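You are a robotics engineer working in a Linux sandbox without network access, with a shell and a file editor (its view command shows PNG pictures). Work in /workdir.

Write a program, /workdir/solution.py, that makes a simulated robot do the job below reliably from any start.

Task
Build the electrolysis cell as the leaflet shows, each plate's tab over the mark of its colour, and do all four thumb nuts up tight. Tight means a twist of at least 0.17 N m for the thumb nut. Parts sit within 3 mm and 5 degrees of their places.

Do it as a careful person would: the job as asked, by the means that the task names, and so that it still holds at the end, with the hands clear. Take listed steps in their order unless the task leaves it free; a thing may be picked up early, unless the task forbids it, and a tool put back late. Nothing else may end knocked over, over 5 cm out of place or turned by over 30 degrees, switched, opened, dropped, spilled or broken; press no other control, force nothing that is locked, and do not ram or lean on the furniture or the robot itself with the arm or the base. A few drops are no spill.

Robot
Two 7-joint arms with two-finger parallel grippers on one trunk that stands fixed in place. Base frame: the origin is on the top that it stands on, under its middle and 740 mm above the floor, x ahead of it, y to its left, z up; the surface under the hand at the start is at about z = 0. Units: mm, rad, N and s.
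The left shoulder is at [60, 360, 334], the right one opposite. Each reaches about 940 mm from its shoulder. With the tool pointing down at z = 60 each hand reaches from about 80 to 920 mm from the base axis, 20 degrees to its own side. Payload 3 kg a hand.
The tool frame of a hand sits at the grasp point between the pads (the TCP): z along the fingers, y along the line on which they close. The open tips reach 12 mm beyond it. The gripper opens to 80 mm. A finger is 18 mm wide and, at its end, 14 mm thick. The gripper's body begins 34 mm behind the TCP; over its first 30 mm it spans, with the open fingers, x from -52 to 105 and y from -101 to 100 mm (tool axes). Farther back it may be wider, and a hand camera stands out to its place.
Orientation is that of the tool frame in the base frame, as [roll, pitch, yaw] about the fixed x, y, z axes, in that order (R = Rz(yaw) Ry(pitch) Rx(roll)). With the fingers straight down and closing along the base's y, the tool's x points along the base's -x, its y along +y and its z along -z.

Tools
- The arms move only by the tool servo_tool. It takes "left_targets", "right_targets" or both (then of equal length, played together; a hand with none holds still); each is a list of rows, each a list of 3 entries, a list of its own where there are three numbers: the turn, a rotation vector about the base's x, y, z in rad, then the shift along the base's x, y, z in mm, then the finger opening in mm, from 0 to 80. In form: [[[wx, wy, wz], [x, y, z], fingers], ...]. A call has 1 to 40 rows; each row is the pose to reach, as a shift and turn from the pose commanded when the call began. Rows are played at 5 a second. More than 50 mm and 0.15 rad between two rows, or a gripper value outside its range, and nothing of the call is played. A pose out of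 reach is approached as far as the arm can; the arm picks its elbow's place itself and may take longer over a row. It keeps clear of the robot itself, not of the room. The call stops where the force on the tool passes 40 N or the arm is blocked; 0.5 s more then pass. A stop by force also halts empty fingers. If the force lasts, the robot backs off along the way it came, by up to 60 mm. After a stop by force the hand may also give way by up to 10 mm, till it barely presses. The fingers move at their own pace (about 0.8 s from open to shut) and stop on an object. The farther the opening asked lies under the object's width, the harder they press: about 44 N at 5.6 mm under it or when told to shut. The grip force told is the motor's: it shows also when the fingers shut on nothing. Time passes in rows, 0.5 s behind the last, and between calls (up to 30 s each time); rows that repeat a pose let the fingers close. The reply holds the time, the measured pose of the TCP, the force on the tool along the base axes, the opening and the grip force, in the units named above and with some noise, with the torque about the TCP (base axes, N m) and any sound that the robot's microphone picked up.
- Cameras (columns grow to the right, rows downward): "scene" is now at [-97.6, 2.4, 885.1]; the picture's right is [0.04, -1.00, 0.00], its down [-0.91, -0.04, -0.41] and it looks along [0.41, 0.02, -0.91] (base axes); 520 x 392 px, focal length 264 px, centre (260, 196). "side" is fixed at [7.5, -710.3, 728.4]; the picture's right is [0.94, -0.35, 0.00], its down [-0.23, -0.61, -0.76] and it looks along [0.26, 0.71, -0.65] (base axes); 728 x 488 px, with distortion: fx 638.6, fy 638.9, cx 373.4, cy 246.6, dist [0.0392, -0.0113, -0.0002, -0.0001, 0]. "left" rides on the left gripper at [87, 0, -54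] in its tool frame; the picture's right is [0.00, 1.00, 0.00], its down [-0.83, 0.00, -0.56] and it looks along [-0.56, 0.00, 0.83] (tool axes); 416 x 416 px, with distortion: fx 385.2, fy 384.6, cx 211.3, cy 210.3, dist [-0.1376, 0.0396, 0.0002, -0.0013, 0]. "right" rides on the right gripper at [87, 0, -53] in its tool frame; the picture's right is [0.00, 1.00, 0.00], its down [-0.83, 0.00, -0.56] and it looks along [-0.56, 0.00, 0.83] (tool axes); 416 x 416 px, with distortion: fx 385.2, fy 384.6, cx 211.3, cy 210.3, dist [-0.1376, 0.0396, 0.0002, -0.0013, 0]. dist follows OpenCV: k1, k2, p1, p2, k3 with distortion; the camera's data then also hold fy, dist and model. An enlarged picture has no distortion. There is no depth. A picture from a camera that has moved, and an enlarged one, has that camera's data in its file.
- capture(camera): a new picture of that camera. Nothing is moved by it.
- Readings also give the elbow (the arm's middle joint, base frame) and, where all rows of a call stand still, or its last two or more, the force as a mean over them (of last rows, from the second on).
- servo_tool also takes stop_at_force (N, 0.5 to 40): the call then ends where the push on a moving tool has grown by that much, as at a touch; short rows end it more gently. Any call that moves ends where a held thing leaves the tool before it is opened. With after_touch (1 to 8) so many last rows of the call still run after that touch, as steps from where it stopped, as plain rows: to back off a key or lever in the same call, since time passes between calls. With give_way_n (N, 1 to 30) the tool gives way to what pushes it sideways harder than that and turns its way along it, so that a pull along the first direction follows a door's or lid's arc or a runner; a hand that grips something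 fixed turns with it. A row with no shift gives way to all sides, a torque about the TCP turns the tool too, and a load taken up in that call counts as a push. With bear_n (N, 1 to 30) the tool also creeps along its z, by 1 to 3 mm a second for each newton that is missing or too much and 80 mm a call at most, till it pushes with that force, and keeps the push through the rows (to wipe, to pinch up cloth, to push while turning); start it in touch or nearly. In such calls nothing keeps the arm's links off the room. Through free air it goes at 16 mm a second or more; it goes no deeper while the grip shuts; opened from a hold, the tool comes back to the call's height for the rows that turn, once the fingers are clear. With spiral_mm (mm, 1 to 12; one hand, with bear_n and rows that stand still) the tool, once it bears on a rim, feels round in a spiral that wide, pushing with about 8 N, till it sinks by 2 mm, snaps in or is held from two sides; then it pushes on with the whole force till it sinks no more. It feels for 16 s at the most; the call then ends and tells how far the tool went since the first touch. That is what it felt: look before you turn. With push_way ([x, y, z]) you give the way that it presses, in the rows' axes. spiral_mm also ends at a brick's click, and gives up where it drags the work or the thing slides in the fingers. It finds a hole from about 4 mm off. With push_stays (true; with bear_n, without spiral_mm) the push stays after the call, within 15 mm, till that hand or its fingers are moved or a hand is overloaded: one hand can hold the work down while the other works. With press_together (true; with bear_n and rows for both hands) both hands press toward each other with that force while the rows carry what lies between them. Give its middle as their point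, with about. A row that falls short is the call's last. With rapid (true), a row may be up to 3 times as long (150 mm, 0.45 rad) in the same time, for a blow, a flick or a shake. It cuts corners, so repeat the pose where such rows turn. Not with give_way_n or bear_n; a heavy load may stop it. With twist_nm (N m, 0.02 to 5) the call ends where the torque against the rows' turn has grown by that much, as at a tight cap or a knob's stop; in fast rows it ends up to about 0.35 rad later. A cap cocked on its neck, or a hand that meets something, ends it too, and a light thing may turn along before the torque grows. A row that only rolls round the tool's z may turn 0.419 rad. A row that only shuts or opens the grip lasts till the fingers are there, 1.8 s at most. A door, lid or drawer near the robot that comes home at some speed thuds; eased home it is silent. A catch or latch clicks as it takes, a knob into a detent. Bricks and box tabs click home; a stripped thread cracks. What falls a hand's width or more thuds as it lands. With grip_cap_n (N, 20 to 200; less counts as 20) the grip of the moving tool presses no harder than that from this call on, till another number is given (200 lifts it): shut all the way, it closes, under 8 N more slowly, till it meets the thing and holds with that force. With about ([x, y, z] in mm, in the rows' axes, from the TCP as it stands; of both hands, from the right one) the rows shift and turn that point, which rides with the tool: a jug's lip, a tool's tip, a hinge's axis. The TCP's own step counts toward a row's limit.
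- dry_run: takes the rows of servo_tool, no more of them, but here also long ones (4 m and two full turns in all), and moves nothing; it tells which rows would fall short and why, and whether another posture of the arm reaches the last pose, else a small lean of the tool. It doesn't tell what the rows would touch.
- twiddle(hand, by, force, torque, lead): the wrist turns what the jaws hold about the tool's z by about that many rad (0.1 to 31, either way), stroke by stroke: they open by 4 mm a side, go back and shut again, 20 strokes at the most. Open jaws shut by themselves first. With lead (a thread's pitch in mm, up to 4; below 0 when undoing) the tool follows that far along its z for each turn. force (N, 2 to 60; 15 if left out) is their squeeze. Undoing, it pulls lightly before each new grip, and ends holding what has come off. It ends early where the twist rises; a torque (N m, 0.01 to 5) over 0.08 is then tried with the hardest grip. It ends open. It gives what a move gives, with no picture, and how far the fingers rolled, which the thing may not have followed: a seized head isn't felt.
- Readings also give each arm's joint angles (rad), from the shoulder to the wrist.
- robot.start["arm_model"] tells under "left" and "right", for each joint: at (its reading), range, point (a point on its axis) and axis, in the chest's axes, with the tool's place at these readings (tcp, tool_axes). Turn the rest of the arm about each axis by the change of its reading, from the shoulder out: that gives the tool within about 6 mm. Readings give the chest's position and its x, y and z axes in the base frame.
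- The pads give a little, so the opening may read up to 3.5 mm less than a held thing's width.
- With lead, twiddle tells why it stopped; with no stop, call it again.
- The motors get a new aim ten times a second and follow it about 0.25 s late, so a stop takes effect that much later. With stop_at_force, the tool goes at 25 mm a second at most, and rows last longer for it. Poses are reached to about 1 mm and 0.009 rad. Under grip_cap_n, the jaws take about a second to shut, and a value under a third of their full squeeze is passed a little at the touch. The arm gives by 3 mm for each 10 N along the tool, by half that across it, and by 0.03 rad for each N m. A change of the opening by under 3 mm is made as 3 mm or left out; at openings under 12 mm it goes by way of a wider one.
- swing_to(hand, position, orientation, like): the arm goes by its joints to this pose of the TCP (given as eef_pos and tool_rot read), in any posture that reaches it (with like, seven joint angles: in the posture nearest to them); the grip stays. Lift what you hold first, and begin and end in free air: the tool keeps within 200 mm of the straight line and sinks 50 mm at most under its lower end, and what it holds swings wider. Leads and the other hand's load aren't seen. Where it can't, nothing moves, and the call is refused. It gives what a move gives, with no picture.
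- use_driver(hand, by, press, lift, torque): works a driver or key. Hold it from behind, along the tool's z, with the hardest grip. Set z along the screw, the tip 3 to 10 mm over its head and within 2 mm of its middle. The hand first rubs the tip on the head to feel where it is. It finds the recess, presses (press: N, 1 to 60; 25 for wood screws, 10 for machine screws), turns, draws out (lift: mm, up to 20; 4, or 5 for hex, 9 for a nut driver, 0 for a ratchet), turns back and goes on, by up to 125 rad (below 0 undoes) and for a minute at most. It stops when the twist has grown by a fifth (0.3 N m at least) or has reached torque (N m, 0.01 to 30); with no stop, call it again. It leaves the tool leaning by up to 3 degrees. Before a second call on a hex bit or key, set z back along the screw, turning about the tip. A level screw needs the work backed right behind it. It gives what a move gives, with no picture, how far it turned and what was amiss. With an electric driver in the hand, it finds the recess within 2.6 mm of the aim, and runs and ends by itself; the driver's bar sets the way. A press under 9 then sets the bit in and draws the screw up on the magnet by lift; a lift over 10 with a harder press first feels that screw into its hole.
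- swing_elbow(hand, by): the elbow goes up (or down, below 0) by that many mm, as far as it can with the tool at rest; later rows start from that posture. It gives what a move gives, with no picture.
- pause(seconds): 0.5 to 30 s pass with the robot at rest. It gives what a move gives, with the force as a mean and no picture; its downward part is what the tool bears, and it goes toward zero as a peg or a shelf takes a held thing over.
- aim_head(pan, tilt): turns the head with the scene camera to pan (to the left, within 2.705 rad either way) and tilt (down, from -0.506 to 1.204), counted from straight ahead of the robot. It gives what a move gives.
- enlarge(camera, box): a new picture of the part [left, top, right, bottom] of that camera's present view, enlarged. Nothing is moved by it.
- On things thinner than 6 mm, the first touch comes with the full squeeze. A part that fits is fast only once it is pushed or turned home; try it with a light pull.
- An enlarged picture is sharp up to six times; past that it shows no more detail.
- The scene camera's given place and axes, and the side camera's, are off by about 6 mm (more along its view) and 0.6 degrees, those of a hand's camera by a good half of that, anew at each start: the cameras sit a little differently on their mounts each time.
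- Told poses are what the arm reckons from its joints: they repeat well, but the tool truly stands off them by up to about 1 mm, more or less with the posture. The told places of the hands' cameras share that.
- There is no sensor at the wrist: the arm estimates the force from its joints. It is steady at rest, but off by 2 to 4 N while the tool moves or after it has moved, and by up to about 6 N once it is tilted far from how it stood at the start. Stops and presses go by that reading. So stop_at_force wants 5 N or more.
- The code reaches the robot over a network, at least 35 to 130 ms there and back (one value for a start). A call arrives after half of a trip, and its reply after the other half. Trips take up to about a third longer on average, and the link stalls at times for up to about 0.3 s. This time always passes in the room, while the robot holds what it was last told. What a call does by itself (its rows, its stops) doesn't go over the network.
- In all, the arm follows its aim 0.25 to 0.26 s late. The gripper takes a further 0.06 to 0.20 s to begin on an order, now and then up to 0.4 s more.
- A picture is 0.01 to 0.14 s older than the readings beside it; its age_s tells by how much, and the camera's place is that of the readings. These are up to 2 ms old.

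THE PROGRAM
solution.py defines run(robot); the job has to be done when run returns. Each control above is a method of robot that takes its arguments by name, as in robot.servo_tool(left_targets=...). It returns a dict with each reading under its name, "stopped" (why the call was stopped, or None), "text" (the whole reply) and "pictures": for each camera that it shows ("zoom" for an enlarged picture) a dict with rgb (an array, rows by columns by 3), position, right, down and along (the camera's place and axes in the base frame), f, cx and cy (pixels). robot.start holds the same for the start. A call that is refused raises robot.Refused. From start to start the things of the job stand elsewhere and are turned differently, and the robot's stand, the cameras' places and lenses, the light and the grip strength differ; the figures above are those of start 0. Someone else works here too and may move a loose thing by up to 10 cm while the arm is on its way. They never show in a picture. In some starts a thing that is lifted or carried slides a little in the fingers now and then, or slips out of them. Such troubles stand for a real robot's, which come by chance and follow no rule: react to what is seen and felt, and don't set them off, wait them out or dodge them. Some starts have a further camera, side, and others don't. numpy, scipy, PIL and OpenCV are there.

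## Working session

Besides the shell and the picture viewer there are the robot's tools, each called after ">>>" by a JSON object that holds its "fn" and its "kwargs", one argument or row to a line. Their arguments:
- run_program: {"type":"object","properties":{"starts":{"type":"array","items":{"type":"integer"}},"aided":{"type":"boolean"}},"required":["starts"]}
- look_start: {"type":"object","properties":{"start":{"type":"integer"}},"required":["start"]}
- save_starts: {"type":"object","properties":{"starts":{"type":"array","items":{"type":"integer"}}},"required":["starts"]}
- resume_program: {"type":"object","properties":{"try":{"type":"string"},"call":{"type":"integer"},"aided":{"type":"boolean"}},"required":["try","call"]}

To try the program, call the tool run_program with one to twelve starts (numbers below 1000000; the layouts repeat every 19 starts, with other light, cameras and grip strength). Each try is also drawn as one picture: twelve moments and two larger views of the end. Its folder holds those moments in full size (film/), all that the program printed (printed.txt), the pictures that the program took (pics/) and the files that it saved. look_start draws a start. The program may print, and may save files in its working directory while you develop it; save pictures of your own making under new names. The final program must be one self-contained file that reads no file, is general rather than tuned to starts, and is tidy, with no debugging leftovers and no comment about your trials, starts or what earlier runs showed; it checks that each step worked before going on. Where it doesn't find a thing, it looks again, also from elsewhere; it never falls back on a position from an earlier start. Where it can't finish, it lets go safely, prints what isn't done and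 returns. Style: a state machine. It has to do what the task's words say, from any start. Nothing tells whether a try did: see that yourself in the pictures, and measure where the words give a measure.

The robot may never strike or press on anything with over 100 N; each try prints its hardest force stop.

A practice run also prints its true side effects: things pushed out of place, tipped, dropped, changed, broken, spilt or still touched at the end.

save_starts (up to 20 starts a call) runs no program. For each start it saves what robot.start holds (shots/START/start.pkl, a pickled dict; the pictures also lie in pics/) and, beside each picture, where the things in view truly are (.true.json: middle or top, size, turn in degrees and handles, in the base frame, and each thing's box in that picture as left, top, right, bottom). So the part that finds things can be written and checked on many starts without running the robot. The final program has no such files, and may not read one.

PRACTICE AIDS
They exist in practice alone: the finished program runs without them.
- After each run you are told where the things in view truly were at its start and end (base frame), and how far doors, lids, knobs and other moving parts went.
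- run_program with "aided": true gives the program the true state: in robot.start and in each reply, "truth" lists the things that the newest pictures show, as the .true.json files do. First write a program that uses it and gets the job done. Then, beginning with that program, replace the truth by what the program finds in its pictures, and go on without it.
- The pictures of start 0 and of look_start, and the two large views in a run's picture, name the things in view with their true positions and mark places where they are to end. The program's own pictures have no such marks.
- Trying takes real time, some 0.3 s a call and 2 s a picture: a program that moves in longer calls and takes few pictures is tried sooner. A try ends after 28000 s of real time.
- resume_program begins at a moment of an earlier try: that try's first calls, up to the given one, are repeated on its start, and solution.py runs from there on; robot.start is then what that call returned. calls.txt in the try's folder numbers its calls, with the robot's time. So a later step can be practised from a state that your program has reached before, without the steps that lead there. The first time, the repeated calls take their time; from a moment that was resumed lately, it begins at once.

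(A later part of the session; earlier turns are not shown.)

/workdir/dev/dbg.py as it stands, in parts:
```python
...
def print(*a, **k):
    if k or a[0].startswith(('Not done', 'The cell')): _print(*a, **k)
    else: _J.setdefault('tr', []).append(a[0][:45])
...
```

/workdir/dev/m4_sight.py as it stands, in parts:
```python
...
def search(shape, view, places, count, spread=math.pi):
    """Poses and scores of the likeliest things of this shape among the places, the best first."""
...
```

View /workdir/v/a.png

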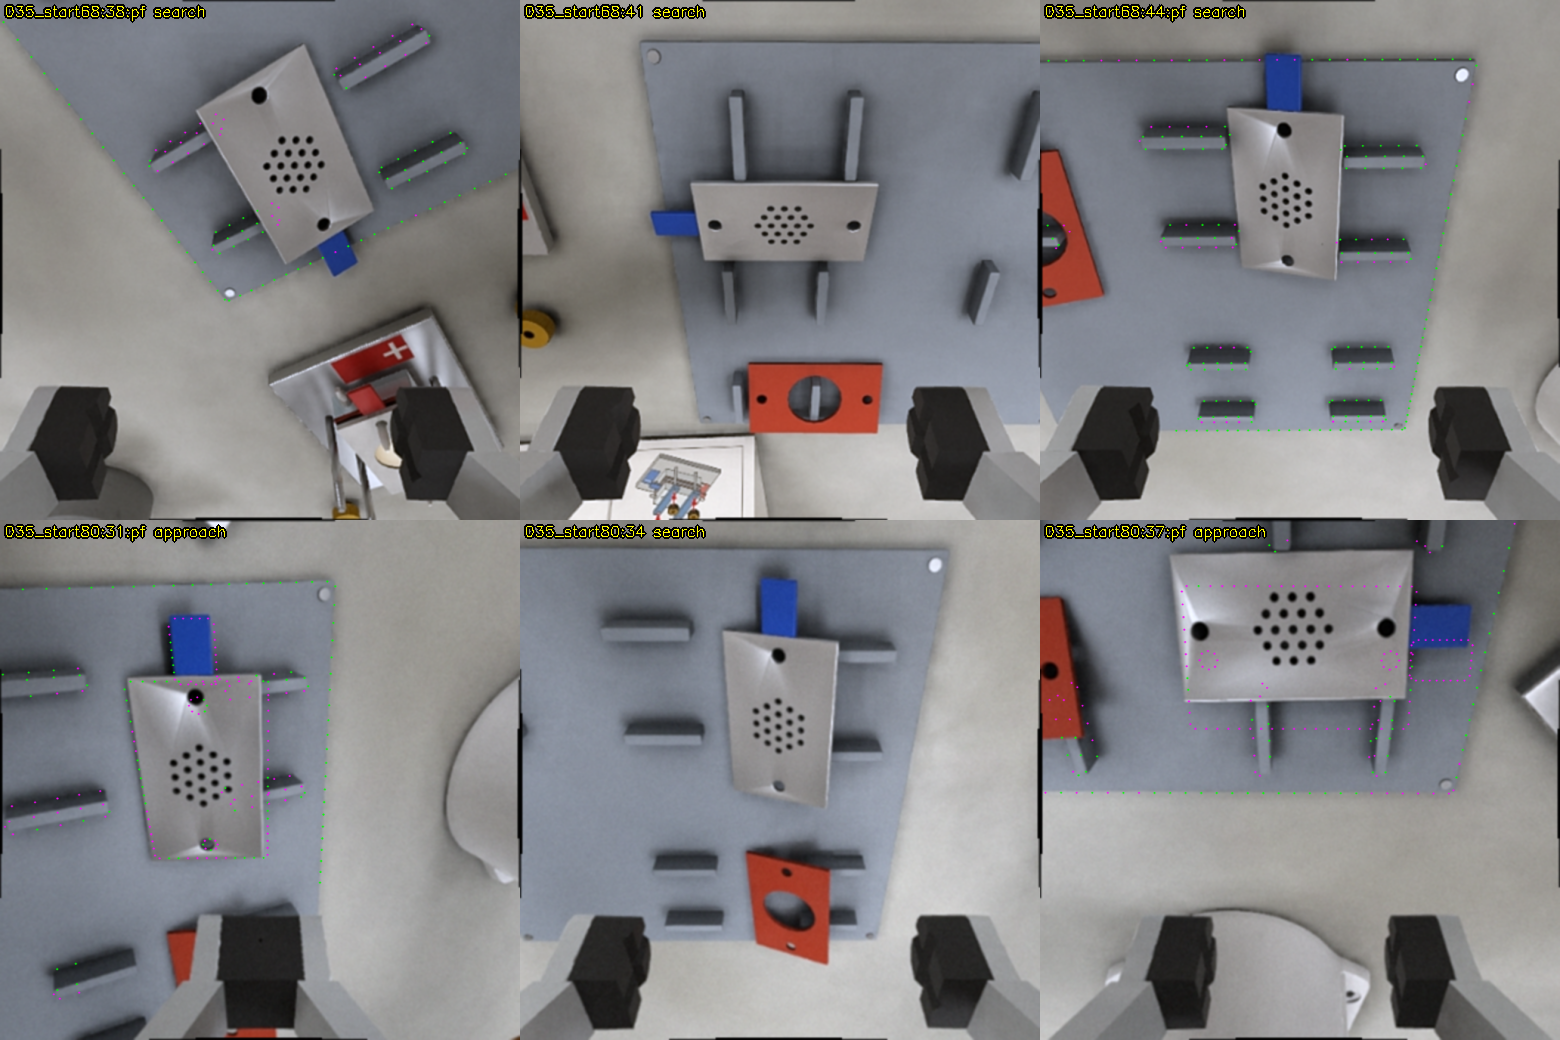

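```bash
cd /workdir/dev; sed -n '245,412p' ../runs/035_start80/log.txt | grep -vE "^    (search|best_fit)|look|CHOOSE|RECOVER" | cut -c1-175 | head -75; grep -n "" ../runs/035_start80/calls.txt | sed -n '150,175p' | cut -c1-120
```

```text
    fit cell base (300.6 121.0 -0.0 y138 t0) 0.72  err[-0.4  0.  -0. ] tt0
   plan right (262.8 315.4 33.4 y0 t180) c10.5 w0.0 o0  [-24.   1.  -0.] part (286.6 314.4 18.7 y-92 t27) held None cpu3
APPROACH cathode plate 3
  #151 203.5 swing l  [432.3 245.4 822.1] y112 t34 w 64.0 g 0.1 F [1.6, -0.4, -0.6] Mz -0.15  
  #152 206.6 swing r  [326.  250.8 203.1] y-0 t0 w 64.4 g 0.0 F [1.4, 0.7, 1.3] Mz 0.07  
  #153 207.7 swing r  [263.  314.5 143.4] y-0 t0 w 64.4 g 0.1 F [1.1, -1.2, 0.9] Mz 0.1  
    locate cathode plate (286.4 313.9 18.4 y-92 t27) 0.83  err[ 0.  -0.1 -0.6] tt27
  #156 213.8 servo r  [261.9 314.4 143. ] y-0 t0 w 0.0 g 17.6 F [1.5, -0.9, 2.0] Mz 0.06  
  #157 216.9 servo r {'stop_at_force': 12.0} [262.2 315.2  78. ] y-0 t0 w 0.0 g 18.3 F [1.8, 0.2, -0.1] Mz -0.05  
    locate cathode plate (286.6 314.2 18.4 y-92 t26) 0.82  err[ 0.2  0.2 -0.6] tt27
   plan right (262.8 315.2 33.3 y0 t180) c8.6 w0.0 o0  [-24.   1.  -0.] part (286.6 314.2 18.5 y-92 t26) held None cpu5
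DRAG cathode plate 3
  #160 221.4 servo r  [262.6 315.4  68.2] y-0 t0 w 0.0 g 17.5 F [2.0, 0.5, 1.4] Mz 0.06  
  #161 222.7 servo r {'stop_at_force': 8.0} [262.8 314.6  49.1] y-0 t0 w 0.0 g 17.7 F [1.4, -0.1, 1.6] Mz 0.08  
  #162 225.5 servo r {'stop_at_force': 5.0} [262.5 316.   33.6] y-0 t0 w 0.0 g 17.8 F [0.7, 0.5, 2.7] Mz 0.1 stopped in row 10 (right hand): the force on the tool changed by a
  #163 227.8 servo r {'bear_n': 5.0, 'push_way': [0.0, 0.0, -1.0]} [239.  315.9  26.1] y0 t0 w 0.0 g 17.5 F [1.4, -1.5, 1.3] Mz 0.15  
  #164 229.2 servo r  [238.6 316.2  71.4] y0 t0 w 0.0 g 18.0 F [0.3, -0.3, -0.2] Mz -0.04  
  #165 230.3 servo r  [238.9 316.4 106.5] y0 t0 w 0.0 g 18.0 F [-0.2, -0.2, -1.3] Mz -0.03  
  #166 231.1 servo r  [238.9 315.8 130. ] y0 t0 w 0.0 g 17.8 F [2.3, 1.5, -0.3] Mz -0.05  
    locate cathode plate (295.4 314.8 7.6 y-87 t24) 0.62  err[-1.6 -1.2 -7.4] tt20
   plan right (302.8 307.6 34.5 y-87 t156) c4.4 w56.0 o61 floor  part (298.2 314.9 23.1 y-87 t24) held None cpu2
APPROACH cathode plate 3
  #169 236.5 swing r  [319.3 306.9 140.7] y-87 t24 w 0.0 g 18.2 F [1.0, 0.2, 1.1] Mz -0.06  
    locate cathode plate (297.0 316.4 14.1 y-90 t21) 0.83  err[-0.   0.4 -0.9] tt20
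  #172 240.9 servo r  [297.7 297.4 127.8] y-90 t1 w 0.0 g 17.3 F [1.1, 0.4, 1.3] Mz 0.1  
    locate cathode plate (297.6 316.9 12.8 y-90 t20) 0.74  err[ 0.6  0.9 -2.2] tt20
  #175 245.2 servo r  [297.5 297.2 127.4] y-90 t1 w 63.2 g 0.0 F [1.2, -0.8, 1.0] Mz 0.03  
  #176 248.3 servo r {'stop_at_force': 12.0} [297.3 297.3  62.1] y-90 t1 w 63.2 g 0.1 F [0.0, 1.1, 2.5] Mz 0.28  
    locate cathode plate (297.6 316.6 14.1 y-90 t20) 0.77  err[ 0.6  0.6 -0.9] tt20
   plan right (297.6 306.7 17.2 y-90 t179) c10.9 w53.6 o64 floor  part (297.6 314.7 15.9 y-90 t20) held None cpu6
GRIP cathode plate 3
  #179 252.0 servo r  [297.8 306.8  52.2] y-90 t1 w 63.2 g 0.0 F [-0.2, 1.0, 1.5] Mz 0.03  
  #180 253.3 servo r {'stop_at_force': 8.0} [297.6 306.6  32.9] y-90 t1 w 63.2 g 0.0 F [0.8, 0.8, 1.1] Mz 0.1  
  #181 256.2 servo r {'stop_at_force': 5.0} [297.4 306.8  16.7] y-90 t1 w 63.2 g 0.2 F [0.8, 0.0, 3.2] Mz 0.11 stopped in row 10 (right hand): the force on the tool changed by
  #182 256.9 servo r  [297.4 307.1  18.1] y-90 t1 w 63.2 g 0.0 F [-0.4, -0.8, 1.1] Mz 0.06  
  #183 259.4 servo r {'grip_cap_n': 20} [298.5 307.8  22. ] y-90 t1 w 22.8 g 14.9 F [0.9, -1.0, 7.2] Mz 0.06  
TROUBLE grip the fingers do not hold the cathode plate
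  #184 261.0 servo r  [298.3 307.6  21.9] y-90 t1 w 61.6 g 0.6 F [-0.8, 0.7, -1.2] Mz 0.13  
  #185 262.1 servo r  [297.1 306.   52.2] y-90 t1 w 61.6 g 0.0 F [1.3, 0.1, 0.4] Mz 0.05  
  #186 263.2 servo r  [296.9 305.4 125.4] y-90 t1 w 61.6 g 0.0 F [0.6, 1.3, 1.3] Mz -0.01  
   plan right (297.6 306.7 17.2 y-90 t179) c10.9 w53.6 o64 floor  part None held None cpu0
SEARCH cathode plate 3
  #187 264.5 servo r  [299.3 294.2 170.1] y-90 t0 w 61.6 g 0.1 F [0.3, 1.3, 1.5] Mz -0.02  
   plan right (299.8 297.4 17.2 y90 t179) c13.4 w53.9 o64 floor  part (299.8 314.4 15.6 y-90 t19) held None cpu2
APPROACH cathode plate 3
  #190 272.3 swing r  [299.6 296.6 126.7] y90 t1 w 61.6 g 0.1 F [1.0, 0.8, 0.0] Mz 0.01  
    locate cathode plate (299.7 314.6 12.8 y-90 t20) 0.81  err[-0.3 -0.4 -2.2] tt19
  #193 276.8 servo r  [299.4 296.5 126.6] y90 t1 w 64.4 g 0.1 F [0.9, 0.8, 0.1] Mz 0.01  
  #194 279.9 servo r {'stop_at_force': 12.0} [299.2 299.3  62.9] y89 t1 w 64.4 g 0.0 F [0.3, 0.1, 0.9] Mz 0.15  
    locate cathode plate (299.5 314.7 13.6 y-90 t19) 0.74  err[-0.5 -0.3 -1.4] tt19
   plan right (299.5 298.6 16.9 y90 t180) c11.2 w54.0 o64 floor  part (299.5 315.6 14.9 y-90 t19) held None cpu4
GRIP cathode plate 3
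  #197 283.7 servo r  [299.5 298.5  51.8] y90 t0 w 64.4 g 0.1 F [1.1, -1.2, 0.7] Mz 0.03  
  #198 285.1 servo r {'stop_at_force': 8.0} [299.4 299.2  32.8] y90 t0 w 64.4 g 0.0 F [2.3, 0.5, 1.8] Mz 0.14  
  #199 285.8 servo r  [299.6 299.1  33. ] y90 t0 w 64.4 g 0.0 F [2.3, 0.5, 1.9] Mz 0.14  
  #200 288.5 servo r {'stop_at_force': 5.0} [299.8 298.2  16.5] y90 t0 w 64.4 g 0.1 F [-0.6, -1.3, 1.8] Mz 0.06 stopped in row 10 (right hand): the force on the tool changed b
  #201 289.3 servo r  [300.1 298.2  17.7] y90 t0 w 64.4 g 0.0 F [0.1, -0.7, 1.5] Mz -0.06  
  #202 291.2 servo r {'grip_cap_n': 20} [300.  301.4  29.1] y90 t1 w 31.6 g 9.5 F [-0.4, -1.4, 10.8] Mz -0.12 stopped in row 1 (right hand): the held thing left the tool; the 
TROUBLE grip the part slipped out of the fingers
  #203 293.0 servo r  [300.1 301.4  29.1] y90 t1 w 39.6 g 0.1 F [2.1, 0.0, -0.9] Mz 0.14  
  #204 294.1 servo r  [299.9 299.8  58. ] y90 t1 w 39.6 g 0.0 F [1.2, 0.1, -1.2] Mz -0.05  
  #205 295.3 servo r  [299.7 299.8 124.3] y90 t1 w 39.6 g 0.1 F [0.5, 0.2, 1.3] Mz 0.16  
   plan right (275.7 315.6 33.2 y0 t180) c10.7 w0.0 o0  [-24.    0.1  -0. ] part (299.5 315.6 14.9 y-90 t19) held None cpu3
APPROACH cathode plate 3
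  #206 300.8 swing r  [275.1 314.7 143.1] y0 t0 w 39.6 g 0.2 F [0.5, -0.3, 0.2] Mz 0.01  
    locate cathode plate (311.0 317.9 12.0 y-89 t15) 0.82  err[ 0.2 -0.1 -1. ] tt15
  #209 304.9 swing r  [337.5 251.5 202. ] y0 t0 w 39.6 g 0.0 F [1.9, 1.4, -0.2] Mz 0.11  
  #210 307.2 swing r  [ 431.2 -245.4  822.2] y-112 t34 w 39.6 g 0.1 F [0.6, 1.0, -0.2] Mz 0.19  
  #211 308.9 swing l  [454.4 394.1 799.1] y134 t27 w 64.0 g 0.0 F [0.9, -0.5, -1.4] Mz -0.14  
  #212 314.2 swing l  [473.6 211.1 256.6] y80 t26 w 64.0 g 0.0 F [0.9, -0.1, -0.7] Mz -0.24  
  #213 315.4 swing l  [313.  268.6 126.4] y91 t0 w 64.0 g 0.1 F [-0.4, -0.8, -0.4] Mz -0.06  
    locate cathode plate (310.9 317.4 9.7 y-89 t15) 0.80  err[ 0.1 -0.6 -3.3] tt15
  #216 320.1 servo l  [314.2 268.7 126.9] y91 t0 w 64.0 g 0.1 F [-0.6, -0.4, -0.7] Mz -0.15  
  #217 323.5 servo l {'stop_at_force': 12.0} [311.3 300.7  62.4] y91 t0 w 64.0 g 0.0 F [-0.3, -1.3, 0.5] Mz -0.03  
    locate cathode plate (310.7 317.4 11.2 y-89 t15) 0.77  err[-0.1 -0.6 -1.8] tt15
150:150 197.5 s capture
151:151 203.5 s swing_to
152:152 206.6 s swing_to
153:153 207.7 s swing_to
154:154 208.7 s pause
155:155 208.8 s capture
156:156 213.8 s servo_tool
157:157 216.9 s servo_tool
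158:158 218.0 s pause
159:159 218.0 s capture
160:160 221.4 s servo_tool
161:161 222.7 s servo_tool
162:162 225.5 s servo_tool
163:163 227.8 s servo_tool
164:164 229.2 s servo_tool
165:165 230.3 s servo_tool
166:166 231.1 s servo_tool
167:167 232.1 s pause
168:168 232.2 s capture
169:169 236.5 s swing_to
170:170 237.6 s pause
171:171 237.6 s capture
172:172 240.9 s servo_tool
173:173 242.0 s pause
174:174 242.0 s capture
175:175 245.2 s servo_tool
```

```bash
cd /workdir/runs; python3 - <<'E'
import glob,re
for f in sorted(glob.glob('0[2-3]*/log.txt')):
    L=open(f).read().split('\n')
    for i,l in enumerate(L):
        if l.startswith('DRAG'):
            pl=[x for x in L[max(0,i-8):i] if 'plan' in x]
            b=[x for x in L[i:i+14] if 'bear_n' in x]
            a=[x for x in L[i:i+25] if x.startswith('    locate')]
            if not pl: continue
            m=re.search(r'plan \w+ (\(.*?\)).*(\[.*\]) part (\(.*?\))',pl[-1])
            z=re.search(r'\} (\[.*?\]).*F (\[.*?\])',b[0]) if b else None
            print(f[:12],l[5:14],m and m.groups(),'|',z and z.groups(),'|',a and re.search(r'\(.*?\)',a[0]).group())
E
```

```text
025_start13/ membrane  ('(360.4 351.2 33.7 y-120 t180)', '[-24.   -1.3   0. ]', '(384.1 352.5 18.2 y93 t24)') | ('[336.4 349.9  30.5]', '[1.2, -0.7, 0.2]') | (379.6 349.3 24.3 y83 t15)
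025_start4/l cathode p ('(262.7 315.4 32.9 y-60 t180)', '[-24.    0.8  -0. ]', '(286.5 314.6 18.5 y-92 t27)') | ('[239.7 316.8  33.2]', '[3.8, 0.8, 6.9]') | (273.0 316.4 17.9 y-95 t0)
027_start18/ cathode p ('(221.9 286.9 33.0 y0 t180)', '[ 15. -26.   0.]', '(207.4 320.2 19.5 y-94 t0)') | ('[236.7 262.4  32.8]', '[-0.5, 2.2, 5.1]') | (219.5 300.0 18.4 y-93 t3)
027_start22/ top block ('(167.2 -222.6 30.0 y60 t180)', '[52. 30.  0.]', '(154.3 -233.3 9.0 y-50 t0)') | ('[ 219.7 -193.7   30.2]', '[0.4, -1.9, 4.8]') | (206.4 -204.4 8.0 y-51 t0)
029_start41/ top block ('(167.2 -222.3 30.0 y60 t180)', '[52. 30.  0.]', '(154.3 -233.1 9.0 y-50 t0)') | ('[ 219.1 -193.2   30.3]', '[-3.0, 0.4, 5.0]') | (199.2 -208.6 8.2 y-50 t0)
033_start61/ cathode p ('(261.6 314.6 33.4 y0 t180)', '[-24.    0.9  -0. ]', '(285.4 313.6 18.5 y-92 t27)') | ('[236.8 315.   28.8]', '[-0.4, -0.3, 0.1]') | (286.9 313.8 17.7 y-97 t25)
033_start61/ cathode p ('(263.0 316.6 33.5 y0 t180)', '[-23.8   2.7  -0. ]', '(286.7 313.9 17.5 y-97 t25)') | ('[240.7 320.5  33.3]', '[1.4, 1.8, 5.0]') | (269.1 317.3 19.4 y-99 t2)
033_start67/ top block ('(168.8 -201.5 30.0 y30 t180)', '[15. 26.  0.]', '(161.2 -216.5 9.0 y-27 t0)') | ('[ 183.5 -177.7   30. ]', '[-1.5, -1.3, 5.4]') | (175.1 -193.4 7.6 y-27 t1)
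033_start75/ cathode p ('(222.1 287.1 35.1 y0 t180)', '[ 15. -26.   0.]', '(207.7 320.4 20.2 y-94 t3)') | ('[237.4 261.5  32.6]', '[-1.8, 0.6, 4.8]') | (220.5 296.9 18.5 y-94 t3)
034_start70/ membrane  ('(361.1 352.1 33.9 y-120 t180)', '[-24.   -1.2   0. ]', '(384.8 353.3 18.4 y93 t24)') | ('[338.2 352.1  33.8]', '[1.6, 3.6, 5.6]') | (373.1 355.6 18.4 y92 t1)
034_start73/ cathode p ('(263.8 304.9 32.6 y0 t180)', '[ 10.  -17.3   0. ]', '(263.8 304.9 19.1 y-89 t0)') | ('[273.8 288.1  33.2]', '[-1.4, 1.6, 4.7]') | (272.9 291.0 18.5 y-88 t2)
034_start94/ cathode p ('(227.8 319.5 35.4 y-0 t163)', '[ 15. -26.   0.]', '(207.5 320.8 19.4 y-94 t0)') | ('[243.  294.2  31.2]', '[1.7, 0.8, 1.6]') | (223.5 300.8 19.2 y-98 t1)
035_start79/ top block ('(166.7 -222.8 30.0 y60 t180)', '[30. 52.  0.]', '(153.9 -233.6 9.0 y-50 t0)') | ('[ 196.6 -171.1   30.1]', '[-2.2, -1.7, 3.6]') | (182.9 -183.6 8.5 y-50 t0)
035_start80/ cathode p ('(262.8 315.2 33.3 y0 t180)', '[-24.   1.  -0.]', '(286.6 314.2 18.5 y-92 t26)') | ('[239.  315.9  26.1]', '[1.4, -1.5, 1.3]') | (295.4 314.8 7.6 y-87 t24)
035_start82/ cathode p ('(409.8 213.2 29.8 y0 t180)', '[ 0. 60.  0.]', '(410.2 213.2 13.3 y-92 t16)') | ('[409.7 273.1  27.4]', '[0.5, -1.3, 1.6]') | (408.2 257.6 12.0 y-88 t15)
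035_start86/ top block ('(168.4 -202.3 30.0 y30 t180)', '[15. 26.  0.]', '(160.7 -217.2 9.0 y-27 t0)') | ('[ 182.9 -177.4   30.2]', '[-2.2, -0.5, 6.1]') | (174.3 -192.8 8.2 y-27 t1)
```

```bash
cd /workdir/runs; python3 - <<'E'
import glob,re
rows=[]
for f in sorted(glob.glob('0[2-3]*/log.txt')):
    L=open(f).read().split('\n')
    for i,l in enumerate(L):
        if l.startswith('GRIP') and 'floor' in L[i-1]:
            m=re.search(r'plan \w+ \((.*?) (.*?) (.*?) y(.*?) t(.*?)\) c(.*?) w(.*?) .*part \((.*?) (.*?) (.*?) y(.*?) t(.*?)\)',L[i-1])
            if not m: continue
            g=m.groups(); blk=L[i+1:i+14]
            c=[x for x in blk if 'grip_cap' in x]
            end=next((x for x in blk if x.startswith(('TROUBLE','CARRY'))),'?')
            z=re.search(r'\} \[(.*?)\]',c[0]).group(1).split()[2] if c else None
            rows.append((l[5:12],int(g[11]),f[:12],'toolt',180-int(g[4]),'w',g[6],'zplan',g[2],'z',z,'pz',g[9],end[:40]))
rows.sort(key=lambda r:(r[0]=='thumb n',min(r[1],180-r[1])))
for r in rows:
    if 8<=r[1]<172 and r[0]!='thumb n' or not r[-1].startswith('CARRY'): print(*r)
print(len(rows), sum(r[1]<8 for r in rows))
E
```

```text
membran 0 020_start4/l toolt 0 w 56.0 zplan 16.7 z 16.5 pz 6.0 TROUBLE grip the fingers do not hold the
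membran 0 020_start9/l toolt 11 w 56.0 zplan 18.5 z 18.1 pz 6.0 TROUBLE grip the part slipped out of the
cathode 13 035_start68/ toolt 0 w 55.2 zplan 16.8 z 17.5 pz 12.2 TROUBLE grip the part slipped out of the
gasket  14 029_start39/ toolt 13 w 56.0 zplan 27.3 z 27.6 pz 16.7 CARRY gasket 0
gasket  14 029_start41/ toolt 14 w 29.0 zplan 30.8 z 29.2 pz 16.7 CARRY gasket 0
cathode 14 035_start68/ toolt 0 w 55.1 zplan 16.5 z 17.7 pz 12.2 TROUBLE grip the part slipped out of the
cathode 14 035_start68/ toolt 0 w 55.1 zplan 16.6 z 17. pz 12.6 TROUBLE grip the part slipped out of the
cathode 14 035_start68/ toolt 0 w 55.1 zplan 16.6 z 17.6 pz 12.5 TROUBLE grip the part slipped out of the
cathode 14 035_start68/ toolt 0 w 55.2 zplan 16.5 z 18.2 pz 12.1 TROUBLE grip the part slipped out of the
cathode 14 035_start68/ toolt 0 w 55.0 zplan 16.7 z 16.9 pz 12.6 CARRY cathode plate 3
cathode 15 035_start78/ toolt 0 w 54.8 zplan 16.5 z 17.5 pz 12.5 CARRY cathode plate 3
cathode 15 035_start80/ toolt 0 w 54.8 zplan 16.7 z 17.2 pz 12.8 TROUBLE grip the part slipped out of the
cathode 15 035_start82/ toolt 0 w 54.9 zplan 16.9 z 16.5 pz 12.7 CARRY cathode plate 3
anode p 16 035_start79/ toolt 0 w 54.8 zplan 16.7 z 17.2 pz 12.8 CARRY anode plate 1
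membran 17 023_start15/ toolt 17 w 56.0 zplan 29.8 z 28.2 pz 17.2 CARRY membrane frame 2
gasket  17 025_start0/l toolt 0 w 54.3 zplan 16.6 z 18. pz 13.8 CARRY gasket 4
membran 17 025_start15/ toolt 17 w 56.0 zplan 29.6 z 30.6 pz 17.0 CARRY membrane frame 2
gasket  17 025_start18/ toolt 0 w 54.3 zplan 16.7 z 16.9 pz 13.9 CARRY gasket 0
gasket  17 027_start18/ toolt 11 w 54.3 zplan 18.3 z 18.7 pz 13.9 CARRY gasket 4
gasket  17 027_start21/ toolt 0 w 54.3 zplan 16.6 z 16.6 pz 13.7 TROUBLE grip the part slipped out of the
gasket  17 027_start21/ toolt 0 w 54.3 zplan 16.6 z 16.8 pz 13.7 CARRY gasket 4
gasket  17 029_start40/ toolt 0 w 54.3 zplan 16.4 z 18.8 pz 13.6 TROUBLE grip the part slipped out of the
gasket  17 029_start40/ toolt 11 w 54.3 zplan 18.1 z 19.3 pz 13.5 CARRY gasket 4
gasket  17 033_start57/ toolt 0 w 54.3 zplan 17.0 z 17.7 pz 14.1 CARRY gasket 4
gasket  17 034_start68/ toolt 11 w 54.4 zplan 18.4 z 18.9 pz 13.9 CARRY gasket 4
membran 17 034_start72/ toolt 17 w 56.0 zplan 28.9 z 29.7 pz 16.6 CARRY membrane frame 2
gasket  17 034_start94/ toolt 0 w 54.4 zplan 16.5 z 16.9 pz 13.5 TROUBLE grip the part slipped out of the
cathode 17 035_start68/ toolt 0 w 54.4 zplan 16.5 z 17.7 pz 13.7 TROUBLE grip the part slipped out of the
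gasket  17 035_start68/ toolt 11 w 54.4 zplan 18.4 z 18.9 pz 13.9 CARRY gasket 4
gasket  17 035_start76/ toolt 11 w 54.4 zplan 19.1 z 19.1 pz 14.5 TROUBLE grip the part slipped out of the
cathode 17 035_start82/ toolt 0 w 54.4 zplan 16.8 z 26.2 pz 13.9 TROUBLE grip the part slipped out of the
gasket  17 035_start87/ toolt 11 w 54.4 zplan 18.5 z 19.2 pz 13.9 CARRY gasket 4
membran 18 025_start13/ toolt 0 w 54.6 zplan 16.2 z 16.3 pz 13.9 CARRY membrane frame 2
gasket  18 029_start37/ toolt 34 w 29.0 zplan 24.7 z None pz 14.3 TROUBLE grip the fingers met something o
anode p 18 029_start43/ toolt 0 w 54.1 zplan 16.6 z 17.3 pz 14.2 CARRY anode plate 1
membran 18 033_start65/ toolt 17 w 56.0 zplan 29.0 z 30. pz 18.3 CARRY membrane frame 2
gasket  18 033_start75/ toolt 0 w 54.3 zplan 16.0 z 17.4 pz 13.4 CARRY gasket 4
gasket  18 034_start94/ toolt 0 w 54.3 zplan 15.8 z 17.2 pz 12.9 CARRY gasket 4
cathode 18 035_start78/ toolt 0 w 54.2 zplan 16.3 z 26.1 pz 13.8 TROUBLE grip the part slipped out of the
gasket  18 035_start78/ toolt 0 w 54.3 zplan 16.3 z 17. pz 13.6 CARRY gasket 4
membran 18 035_start84/ toolt 17 w 56.0 zplan 29.7 z 30.4 pz 18.8 CARRY membrane frame 2
cathode 19 035_start80/ toolt 0 w 54.0 zplan 16.9 z 29.1 pz 14.9 TROUBLE grip the part slipped out of the
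cathode 19 035_start80/ toolt 1 w 53.8 zplan 17.0 z 16.5 pz 15.2 TROUBLE grip the fingers do not hold the
cathode 20 035_start78/ toolt 0 w 53.6 zplan 16.5 z 17.5 pz 14.8 TROUBLE grip the part slipped out of the
cathode 20 035_start80/ toolt 1 w 53.6 zplan 17.2 z 22. pz 15.9 TROUBLE grip the fingers do not hold the
cathode 22 020_start4/l toolt 20 w 53.3 zplan 19.5 z 27.6 pz 17.2 TROUBLE grip the fingers do not hold the
gasket  22 023_start4/l toolt 27 w 29.0 zplan 27.1 z 23.6 pz 16.6 TROUBLE grip the gasket is stuck
cathode 25 020_start4/l toolt 1 w 52.1 zplan 16.8 z 22.3 pz 17.6 TROUBLE grip the fingers do not hold the
cathode 27 020_start4/l toolt 1 w 51.3 zplan 17.0 z 22.5 pz 18.5 TROUBLE grip the fingers do not hold the
membran 37 035_start79/ toolt 37 w 56.0 zplan 62.0 z 59.9 pz 53.8 CARRY membrane frame 2
107 59
```

```bash
cd /workdir/dev; sed -n '208,226p' ../runs/035_start85/log.txt | cut -c1-230; grep -E "^(128|127) " ../runs/035_start85/calls.txt; ls ../runs/035_start85; cat m1_body.py
```

```text
  #122 172.4 servo l {'stop_at_force': 12.0} [437.4 454.6  64.8] y91 t20 w 66.0 g 0.1 F [0.3, -0.5, 0.2] Mz -0.01  
  look 24 l
    locate membrane frame (437.1 456.9 5.3 y91 t0) 0.87  err[ 0.1 -0.1 -0.7] tt0
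    best_fit sheet tray (360.0 370.8 0.1 y0 t0) 0.64 
   plan left (437.1 455.1 19.6 y91 t160) c3.6 w56.0 o66 floor  part (437.0 457.3 6.1 y91 t0) held None cpu3
GRIP membrane frame 2
  #125 175.5 servo l  [437.6 454.5  54.8] y91 t20 w 66.0 g 0.0 F [-0.1, 0.4, 0.9] Mz 0.01  
  #126 176.8 servo l {'stop_at_force': 8.0} [437.5 454.6  35.9] y91 t20 w 66.0 g 0.1 F [-1.1, 0.1, 1.4] Mz -0.04  
  #127 177.6 servo l  [437.3 454.8  35.7] y91 t20 w 66.0 g 0.1 F [-1.1, 0.3, 1.6] Mz -0.02  
  #128 180.2 servo l {'stop_at_force': 5.0} [436.9 454.7  18.3] y91 t20 w 66.0 g 0.0 F [0.3, -0.1, 1.5] Mz -0.01 stopped in row 10 (left hand): the force on the tool passed its limit  
  #129 181.0 servo l  [437.  454.7  19.3] y91 t20 w 66.0 g 0.0 F [0.1, -0.1, 1.1] Mz -0.03  
  #130 182.5 servo l {'grip_cap_n': 20} [437.  454.7  19.2] y91 t20 w 55.0 g 17.4 F [0.4, 0.0, 1.3] Mz -0.02  
  #131 183.8 servo l  [437.5 454.8  34. ] y91 t20 w 55.0 g 16.9 F [0.4, -0.1, -0.2] Mz -0.05  
  #132 185.0 servo l  [436.5 454.1  64.1] y91 t20 w 55.0 g 16.9 F [0.3, -0.4, 0.6] Mz 0.05  
  #133 186.3 servo l  [436.7 455.6 129.6] y91 t20 w 55.0 g 16.7 F [-0.5, 0.3, 0.6] Mz -0.17  
CARRY membrane frame 2
  look 25 l
    best_fit membrane frame (437.2 457.7 116.1 y92 t1) 0.74  err[-0.8 -0.3  0.1] tt0
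  #136 192.0 swing l  [251.1 123.7 209.2] y-175 t21 w 55.0 g 16.9 F [0.6, 0.3, -0.4] Mz -0.06  
127 177.6 s servo_tool
128 180.2 s servo_tool
calls.txt
film
film.png
log.txt
pics
printed.txt
solution.py
views.pkl

# ---------------------------------------------------------------- the arms
# The right arm is modelled; the left one is its mirror image.

LINKS = ((0, 333, 0), (0, 0, -1), (0, 316, 1), (82.5, 0, 1), (-82.5, 384, -1), (0, 0, 1), (88, 0, 1))
FOOT = np.array([60.0, -360.0, 1.0])
TOOL_LENGTH = 207.0
JOINT_SIGN = np.array([1, 1, 1, -1, 1, -1, 1.0])
JOINT_ZERO = np.array([0, 0, 0, 0, 0, math.pi, math.pi])
JOINT_LOW = np.array([-2.86, -1.725, -2.86, 0.11, -2.86, -0.57, -3.645])
JOINT_HIGH = np.array([2.86, 1.725, 2.86, 3.035, 2.86, 3.12, 2.075])
MIRROR = {"right": np.eye(4), "left": np.diag([1.0, -1, 1, 1])}
PARKED = np.array([0.3, -0.45, 0, 1.4, 0, 1.6, -0.8])

# Spheres that cover an arm: link, centre in the link's frame, radius.
SPHERES = np.array(
    [(0, 0, 0, 40, 78), (0, 0, 0, 75, 78), (0, 0, 0, 110, 78), (0, 0, 0, 145, 78), (0, -85, 0, 50, 70),
     (1, 0, 0, -130, 60), (1, 0, -35, -70, 60), (1, 0, -30, 0, 60), (1, 0, -70, 0, 60),
     (2, 0, 0, 30, 60), (2, 0, 0, 70, 60), (2, 0, -70, 35, 60), (2, 0, -120, 0, 60), (2, 0, -170, 0, 60),
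     (3, 0, 0, -100, 58), (3, 40, 30, -40, 56), (3, 82, 60, 0, 55), (3, 82, 20, 0, 55),
     (4, 0, 0, 20, 55), (4, 0, 0, 60, 55), (4, -45, 45, 30, 56), (4, -82, 100, 0, 58),
     (5, 0, 0, -230, 58), (5, 0, 35, -180, 50), (5, 0, 75, -130, 32), (5, 0, 82, -80, 34),
     (5, 0, 50, 0, 52), (5, 0, 70, 0, 50), (6, 0, 0, 0, 52), (6, 88, 32, 0, 48), (6, 88, -10, 0, 48),
     (7, 0, 0, -140, 47), (7, 0, -65, -122, 28), (7, 87, 0, -54, 22), (7, 55, 0, -75, 22), (7, -20, 0, -70, 32)]
    + [(7, 0, y, z, 33) for y in (-68, -34, 0, 34, 68) for z in (-66, -80)], float)
SPHERE_LINK = SPHERES[:, 0].astype(int)
RADII = SPHERES[:, 4]
UPPER, LOWER = SPHERE_LINK <= 2, SPHERE_LINK >= 5
MOVING = SPHERE_LINK >= 3
# The post that carries the head leans back from the origin.
POST = np.array([(-8, 0, 20, 48), (-5, 0, 60, 30), (-22, 0, 100, 30)]
                + [(-25 - 0.17 * z, 0, z, 30) for z in range(140, 900, 40)], float)
BODY_MARGIN = 31.0      # what the robot itself keeps free between its parts
FINGERTIPS = np.array([(x, y, 12.0) for x in (-48, 0, 48) for y in (-56, 0, 56)])
LONGEST_SWING = 1.5     # the most that a joint before the last one turns in one call
DRAWING_AWAY = 0.15     # the slope at which a way leaves a thing that its end is too close to


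def link_step(i, angle):
    a, d, sin_twist = LINKS[i]
    cos_twist = 1 - abs(sin_twist)
    c, s = np.cos(angle), np.sin(angle)
    zero = np.zeros_like(c)
    rows = [[c, -s, zero, zero + a],
            [s * cos_twist, c * cos_twist, zero - sin_twist, zero - d * sin_twist],
            [s * sin_twist, c * sin_twist, zero + cos_twist, zero + d * cos_twist],
            [zero, zero, zero, zero + 1]]
    return np.moveaxis(np.array(rows), -1, 0)


def link_frames(q):
    """The right arm's eight frames, the last one at the TCP, for each row of joint angles."""
    q = np.atleast_2d(q) * JOINT_SIGN + JOINT_ZERO
    frames = [np.tile(pose(FOOT), (len(q), 1, 1))]
    for i in range(7):
        frames.append(frames[-1] @ link_step(i, q[:, i]))
    frames[7][:, :3, 3] += TOOL_LENGTH * frames[7][:, :3, 2]
    return np.stack(frames, 1)


def tool_poses(hand, q):
    return MIRROR[hand] @ link_frames(q)[:, 7] @ MIRROR[hand]


def sphere_centres(hand, q):
    frames = link_frames(q)[:, SPHERE_LINK]
    centres = np.einsum("nkij,kj->nki", frames[..., :3, :3], SPHERES[:, 1:4]) + frames[..., :3, 3]
    return centres @ MIRROR[hand][:3, :3]


def postures(hand, T):
    """Joint angles that give the tool pose T, in closed form for a sweep of the last joint."""
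    T = MIRROR[hand] @ T @ MIRROR[hand]
    q7 = np.linspace(JOINT_LOW[6], JOINT_HIGH[6], 150) + JOINT_ZERO[6]
    R6 = T[:3, :3] @ link_step(6, q7)[:, :3, :3].transpose(0, 2, 1)
    to_shoulder = FOOT + (0, 0, 333) - (T[:3, 3] - TOOL_LENGTH * T[:3, 2] - 88 * R6[:, :, 0])
    upper, fore = math.hypot(82.5, 316), math.hypot(82.5, 384)
    cos_elbow = (upper ** 2 + fore ** 2 - (to_shoulder ** 2).sum(1)) / (2 * upper * fore)
    q4 = np.arccos(np.clip(cos_elbow, -1, 1)) - math.pi - math.atan2(82.5, 316) - math.atan2(82.5, 384)
    vx = 82.5 - 82.5 * np.cos(q4) - 316 * np.sin(q4)
    vy = 82.5 * np.sin(q4) - 316 * np.cos(q4) - 384
    v6 = np.einsum("nij,ni->nj", R6, to_shoulder)
    good = np.flatnonzero((abs(cos_elbow) < 0.995) & (abs(v6[:, 2]) < abs(vx)))
    q5 = np.arcsin(v6[good, 2] / vx[good])
    q5 = np.concatenate([q5, math.pi - q5])
    q4, q7, R6, vx, vy, v6 = (a[np.tile(good, 2)] for a in (q4, q7, R6, vx, vy, v6))
    q6 = np.arctan2(vy, vx * np.cos(q5)) - np.arctan2(v6[:, 1], v6[:, 0])
    R3 = R6 @ (link_step(3, q4) @ link_step(4, q5) @ link_step(5, q6))[:, :3, :3].transpose(0, 2, 1)
    q = np.concatenate([
        np.stack([np.arctan2(s * R3[:, 1, 2], s * R3[:, 0, 2]), s * np.arccos(np.clip(R3[:, 2, 2], -1, 1)),
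                  np.arctan2(s * R3[:, 2, 1], -s * R3[:, 2, 0]), q4, q5, q6, q7], 1) for s in (1, -1)])
    middle = (JOINT_LOW + JOINT_HIGH) / 2
    q = ((q - JOINT_ZERO) * JOINT_SIGN - middle + math.pi) % math.tau - math.pi + middle
    return q[((q > JOINT_LOW) & (q < JOINT_HIGH)).all(1) & (abs(q[:, 2]) < 2.0)]


def follow(hand, q, goal):
    """The postures along a straight move from q to the pose goal, or None if it falls short."""
    start = link_frames(q)[0, 7]
    goal = MIRROR[hand] @ goal @ MIRROR[hand]
    distance, angle = apart(start, goal)
    steps = max(1, math.ceil(distance / 25), math.ceil(angle / 0.15))
    path, q = [], np.array(q, float)
    for step in range(1, steps + 1):
        aim = between(start, goal, step / steps)
        for _ in range(12):
            frames = link_frames(q)[0]
            tool = frames[7]
            error = np.r_[aim[:3, 3] - tool[:3, 3], 300 * turn_of(aim[:3, :3] @ tool[:3, :3].T)]
            if np.linalg.norm(error) < 0.5:
                break
            axes = frames[1:, :3, 2] * JOINT_SIGN[:, None]
            J = np.c_[np.cross(axes, tool[:3, 3] - frames[1:, :3, 3]), 300 * axes].T
            for _ in range(2):
                change = J.T @ np.linalg.solve(J @ J.T + 25 * np.eye(6), error)
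                J = J * ~(((q >= JOINT_HIGH) & (change > 0)) | ((q <= JOINT_LOW) & (change < 0)))
            q = np.clip(q + change, JOINT_LOW, JOINT_HIGH)
        else:
            return None
        path.append(q)


def gaps(centres, radii, others, other_radii):
    """The least gap between two sets of spheres, for each posture."""
    squares = ((centres ** 2).sum(-1)[..., None] + (others ** 2).sum(-1)[..., None, :]
               - 2 * centres @ np.swapaxes(others, -1, -2))
    return (np.sqrt(np.maximum(squares, 0)) - radii[:, None] - other_radii).min((1, 2))


def off_slab(points, T, half):
    """How far points lie outside a box with the pose T and these half sizes."""
    d = abs((points - T[:3, 3]) @ T[:3, :3]) - half
    return np.linalg.norm(np.maximum(d, 0), axis=-1) + np.minimum(d.max(-1), 0)


LEAFLET_DEPTH, LEAFLET_WIDTH, LEAFLET_HEIGHT = 193.0, 420.0, 265.0
LEAFLET_LEAN = 153.0    # how far the board's top lies behind its foot
TABLE_MIDDLE = np.array([330.0, 0, 0])


class Room:
    """What the arms have to keep clear of: each other, the post, the table, the leaflet, the cell."""

    def __init__(self):
        self.leaflet = None
        self.cell = None
        self.load = np.zeros((0, 3))    # the corners of a carried part, in the tool's frame
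        self.caution = 0.0              # a further margin, after the robot has held a hand back

    def off_leaflet(self, points):
        """How far points lie from the leaflet's stand and from the wall behind it."""
        half = np.array([LEAFLET_DEPTH, LEAFLET_WIDTH, LEAFLET_HEIGHT]) / 2
        slope = self.leaflet[:3, :3] @ (-LEAFLET_HEIGHT, 0, LEAFLET_LEAN) / math.hypot(LEAFLET_HEIGHT, LEAFLET_LEAN)
        stand = off_slab(points, self.leaflet @ pose(half * (1, 0, 1)), half)
        stand = np.maximum(stand, (points - self.leaflet[:3, 3]) @ slope - 3)
        return np.minimum(stand, self.leaflet[0, 3] + LEAFLET_DEPTH + 25 - points[..., 0])

    def spares(self, hand, q, other=PARKED, travelling=False):
        """The room to spare, a row for each posture and a column for each danger; below 0 it is too close."""
        centres = sphere_centres(hand, q)
        moving, radii, margin = centres[:, MOVING], RADII[MOVING], BODY_MARGIN + self.caution
        spare = [gaps(centres[:, LOWER], RADII[LOWER], centres[:, UPPER], RADII[UPPER]) - margin,
                 gaps(moving, radii, sphere_centres(OTHER[hand], other)[0], RADII) - margin,
                 gaps(moving, radii, POST[:, :3], POST[:, 3]) - margin]
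        arm = SPHERE_LINK[MOVING] < 7
        spare.append((moving[:, arm, 2] - radii[arm]).min(1) - 50)
        if travelling:
            tools = tool_poses(hand, q)
            tips = np.r_[FINGERTIPS, self.load] @ tools[:, :3, :3].transpose(0, 2, 1) + tools[:, None, :3, 3]
            moving, radii = np.concatenate([moving, tips], 1), np.r_[radii, np.zeros(tips.shape[1])]
            spare.append((moving[..., 2] - radii).min(1) - 55)
            if self.cell is not None:
                spare.append(off_slab(moving, self.cell @ pose((0, 0, 45)), np.array([75, 55, 45])) - radii - 12)
        if self.leaflet is not None:
            spare.append(self.off_leaflet(moving) - radii - (25 if travelling else 6))
        return np.column_stack(spare)

    def clearance(self, hand, q, other=PARKED, travelling=False):
        return self.spares(hand, q, other, travelling).min(1)

    def way_clear(self, hand, q, other, slope=DRAWING_AWAY):
        """Whether a way through these postures is clear, or draws away from what its ends are too close to."""
        spare = self.spares(hand, q, other, travelling=True)
        steps = np.linalg.norm(np.diff(tool_poses(hand, q)[:, :3, 3], axis=0), axis=1)
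        gain = slope * np.r_[0, steps.cumsum()][:, None]
        return (spare > np.minimum(0, np.minimum(spare[0] + gain, spare[-1] + gain[-1] - gain)) - 1.5).all()

    def posture(self, hand, T, near=None, travelling=False):
        """The best clear posture for the tool pose T and its cost, or (None, inf)."""
        q = postures(hand, T)
        q = q[abs(q[:, 4]) < 1.9]
        if len(q) == 0:
            return None, math.inf
        spare = self.clearance(hand, q, travelling=travelling)
        slack = np.minimum(q - JOINT_LOW, JOINT_HIGH - q)
        cost = (np.maximum(0, 1 - slack / (0.3, 0.3, 0.3, 0.12, 0.3, 0.3, 0.45)) ** 2).sum(1) * 2
        cost += 2.5 * np.maximum(0, 1 - spare / 25) + 0.25 * q[:, 2] ** 2 + 0.4 * q[:, 4] ** 2
        if near is not None:
            cost += 0.12 * abs(q - near).sum(1)
        cost[spare < 0] = math.inf
        best = cost.argmin()
        return (q[best], cost[best]) if cost[best] < math.inf else (None, math.inf)

    def glide(self, hand, q, goal):
        """The posture after a straight move from q to the goal, or None if that is not clear."""
        path = follow(hand, q, goal)
        if path is None:
            return None
        spare = self.spares(hand, np.r_[[q], path])
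        return path[-1] if (spare > np.minimum(0, spare[0]) - 3).all() else None

    def above(self, hand, q, height):
        """The posture higher up from which the tool can glide to where it is at q, or None."""
        tool = tool_poses(hand, q)[0]
        inward = (TABLE_MIDDLE - tool[:3, 3]) * (1, 1, 0)
        inward /= np.linalg.norm(inward) + 1e-6
        for up, aside in ((1, 0), (1, 0.5), (0.6, 0), (0.6, 0.6), (0.3, 0.3)):
            high = self.glide(hand, q, moved(tool, height * (aside * inward + (0, 0, up))))
            if high is not None:
                return high
        return None

    def roll_range(self, hand, q):
        """How far the tool can roll back and forth about its z by the last joint alone."""
        reaches = []
        for way in (-1, 1):
            angles = np.arange(1, 30) * 0.2
            sweep = q + np.outer(angles * way * MIRROR[hand][1, 1], np.eye(7)[6])
            clear = (self.clearance(hand, sweep) > 0) & (sweep[:, 6] > JOINT_LOW[6] + 0.4) & (sweep[:, 6] < JOINT_HIGH[6] - 0.4)
            reaches.append(0.2 * np.argmin(clear))
        return reaches

    def leg_clear(self, hand, a, b, other, slope):
        """Whether the joints can go straight from a to b."""
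        q = np.linspace(a, b, 5 + int(abs(b - a).max() / 0.04))
        tools = tool_poses(hand, q)[:, :3, 3]
        chord = np.linspace(tools[0], tools[-1], 30)
        if np.linalg.norm(tools[:, None] - chord, axis=2).min(1).max() > 160:
            return False
        if tools[:, 2].min() < min(tools[0, 2], tools[-1, 2]) - 35:
            return False
        return self.way_clear(hand, q, other, slope)

    def waypoints(self, hand, ends, scattered):
        """Postures that a way between the ends may lead through: next to them, over the table, or at random."""
        stops, chance = [], np.random.default_rng(0)
        for end in ends:
            tool = tool_poses(hand, end)[0]
            for shift in [(0, 0, 90)] + [carry(flat(0, 0, 60, n * math.tau / 8), (90, 0, 0)) for n in range(8)]:
                path = follow(hand, end, moved(tool, shift))
                if path is not None:
                    stops.append(path[-1])
            stops += [np.array([q1, -0.15, 0, 2.2, 0, 1.1, end[6]]) for q1 in (-1.2, -0.5, 0.1, 0.6, 1.0)]
            for spread in (0.2, 0.5) * scattered:
                near = np.clip(chance.normal(end, spread, (40, 7)), JOINT_LOW + 0.1, JOINT_HIGH - 0.1)
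                stops += list(near[np.argsort(-self.clearance(hand, near, travelling=True))[:15]])
        return np.array(stops)

    def route(self, hand, start, goal, other, barred=()):
        """The postures to swing through from start to goal: the shortest chain of clear legs."""
        def usable_leg(a, b, slope):
            refused = any(abs(a - first).max() < 0.1 and abs(b - last).max() < 0.1 for first, last in barred)
            return not refused and self.leg_clear(hand, a, b, other, slope)

        if usable_leg(start, goal, DRAWING_AWAY):
            return [goal]
        for scattered, slope in ((False, DRAWING_AWAY), (True, DRAWING_AWAY), (True, 0)):
            stops = self.waypoints(hand, (start, goal), scattered)
            stops = np.r_[[start, goal], stops[self.clearance(hand, stops, other, travelling=True) > 5]]
            length = abs(stops[:, None] - stops).max(2) + 0.2 * abs(stops[:, None] - stops).sum(2) + 0.8
            frontier, seen = [(0.0, 0.0, [0])], set()
            while frontier:
                _, so_far, chain = heapq.heappop(frontier)
                last = chain[-1]
                if last in seen or (len(chain) > 1 and not usable_leg(stops[chain[-2]], stops[last], slope)):
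                    continue
                if last == 1:
                    return list(stops[chain[1:]])
                seen.add(last)
                for n in set(range(len(stops))) - seen:
                    further = so_far + length[last, n]
                    heapq.heappush(frontier, (further + length[n, 1] * (n != 1), further, chain + [n]))
        raise Trouble(f"the {hand} arm has no clear way")
```

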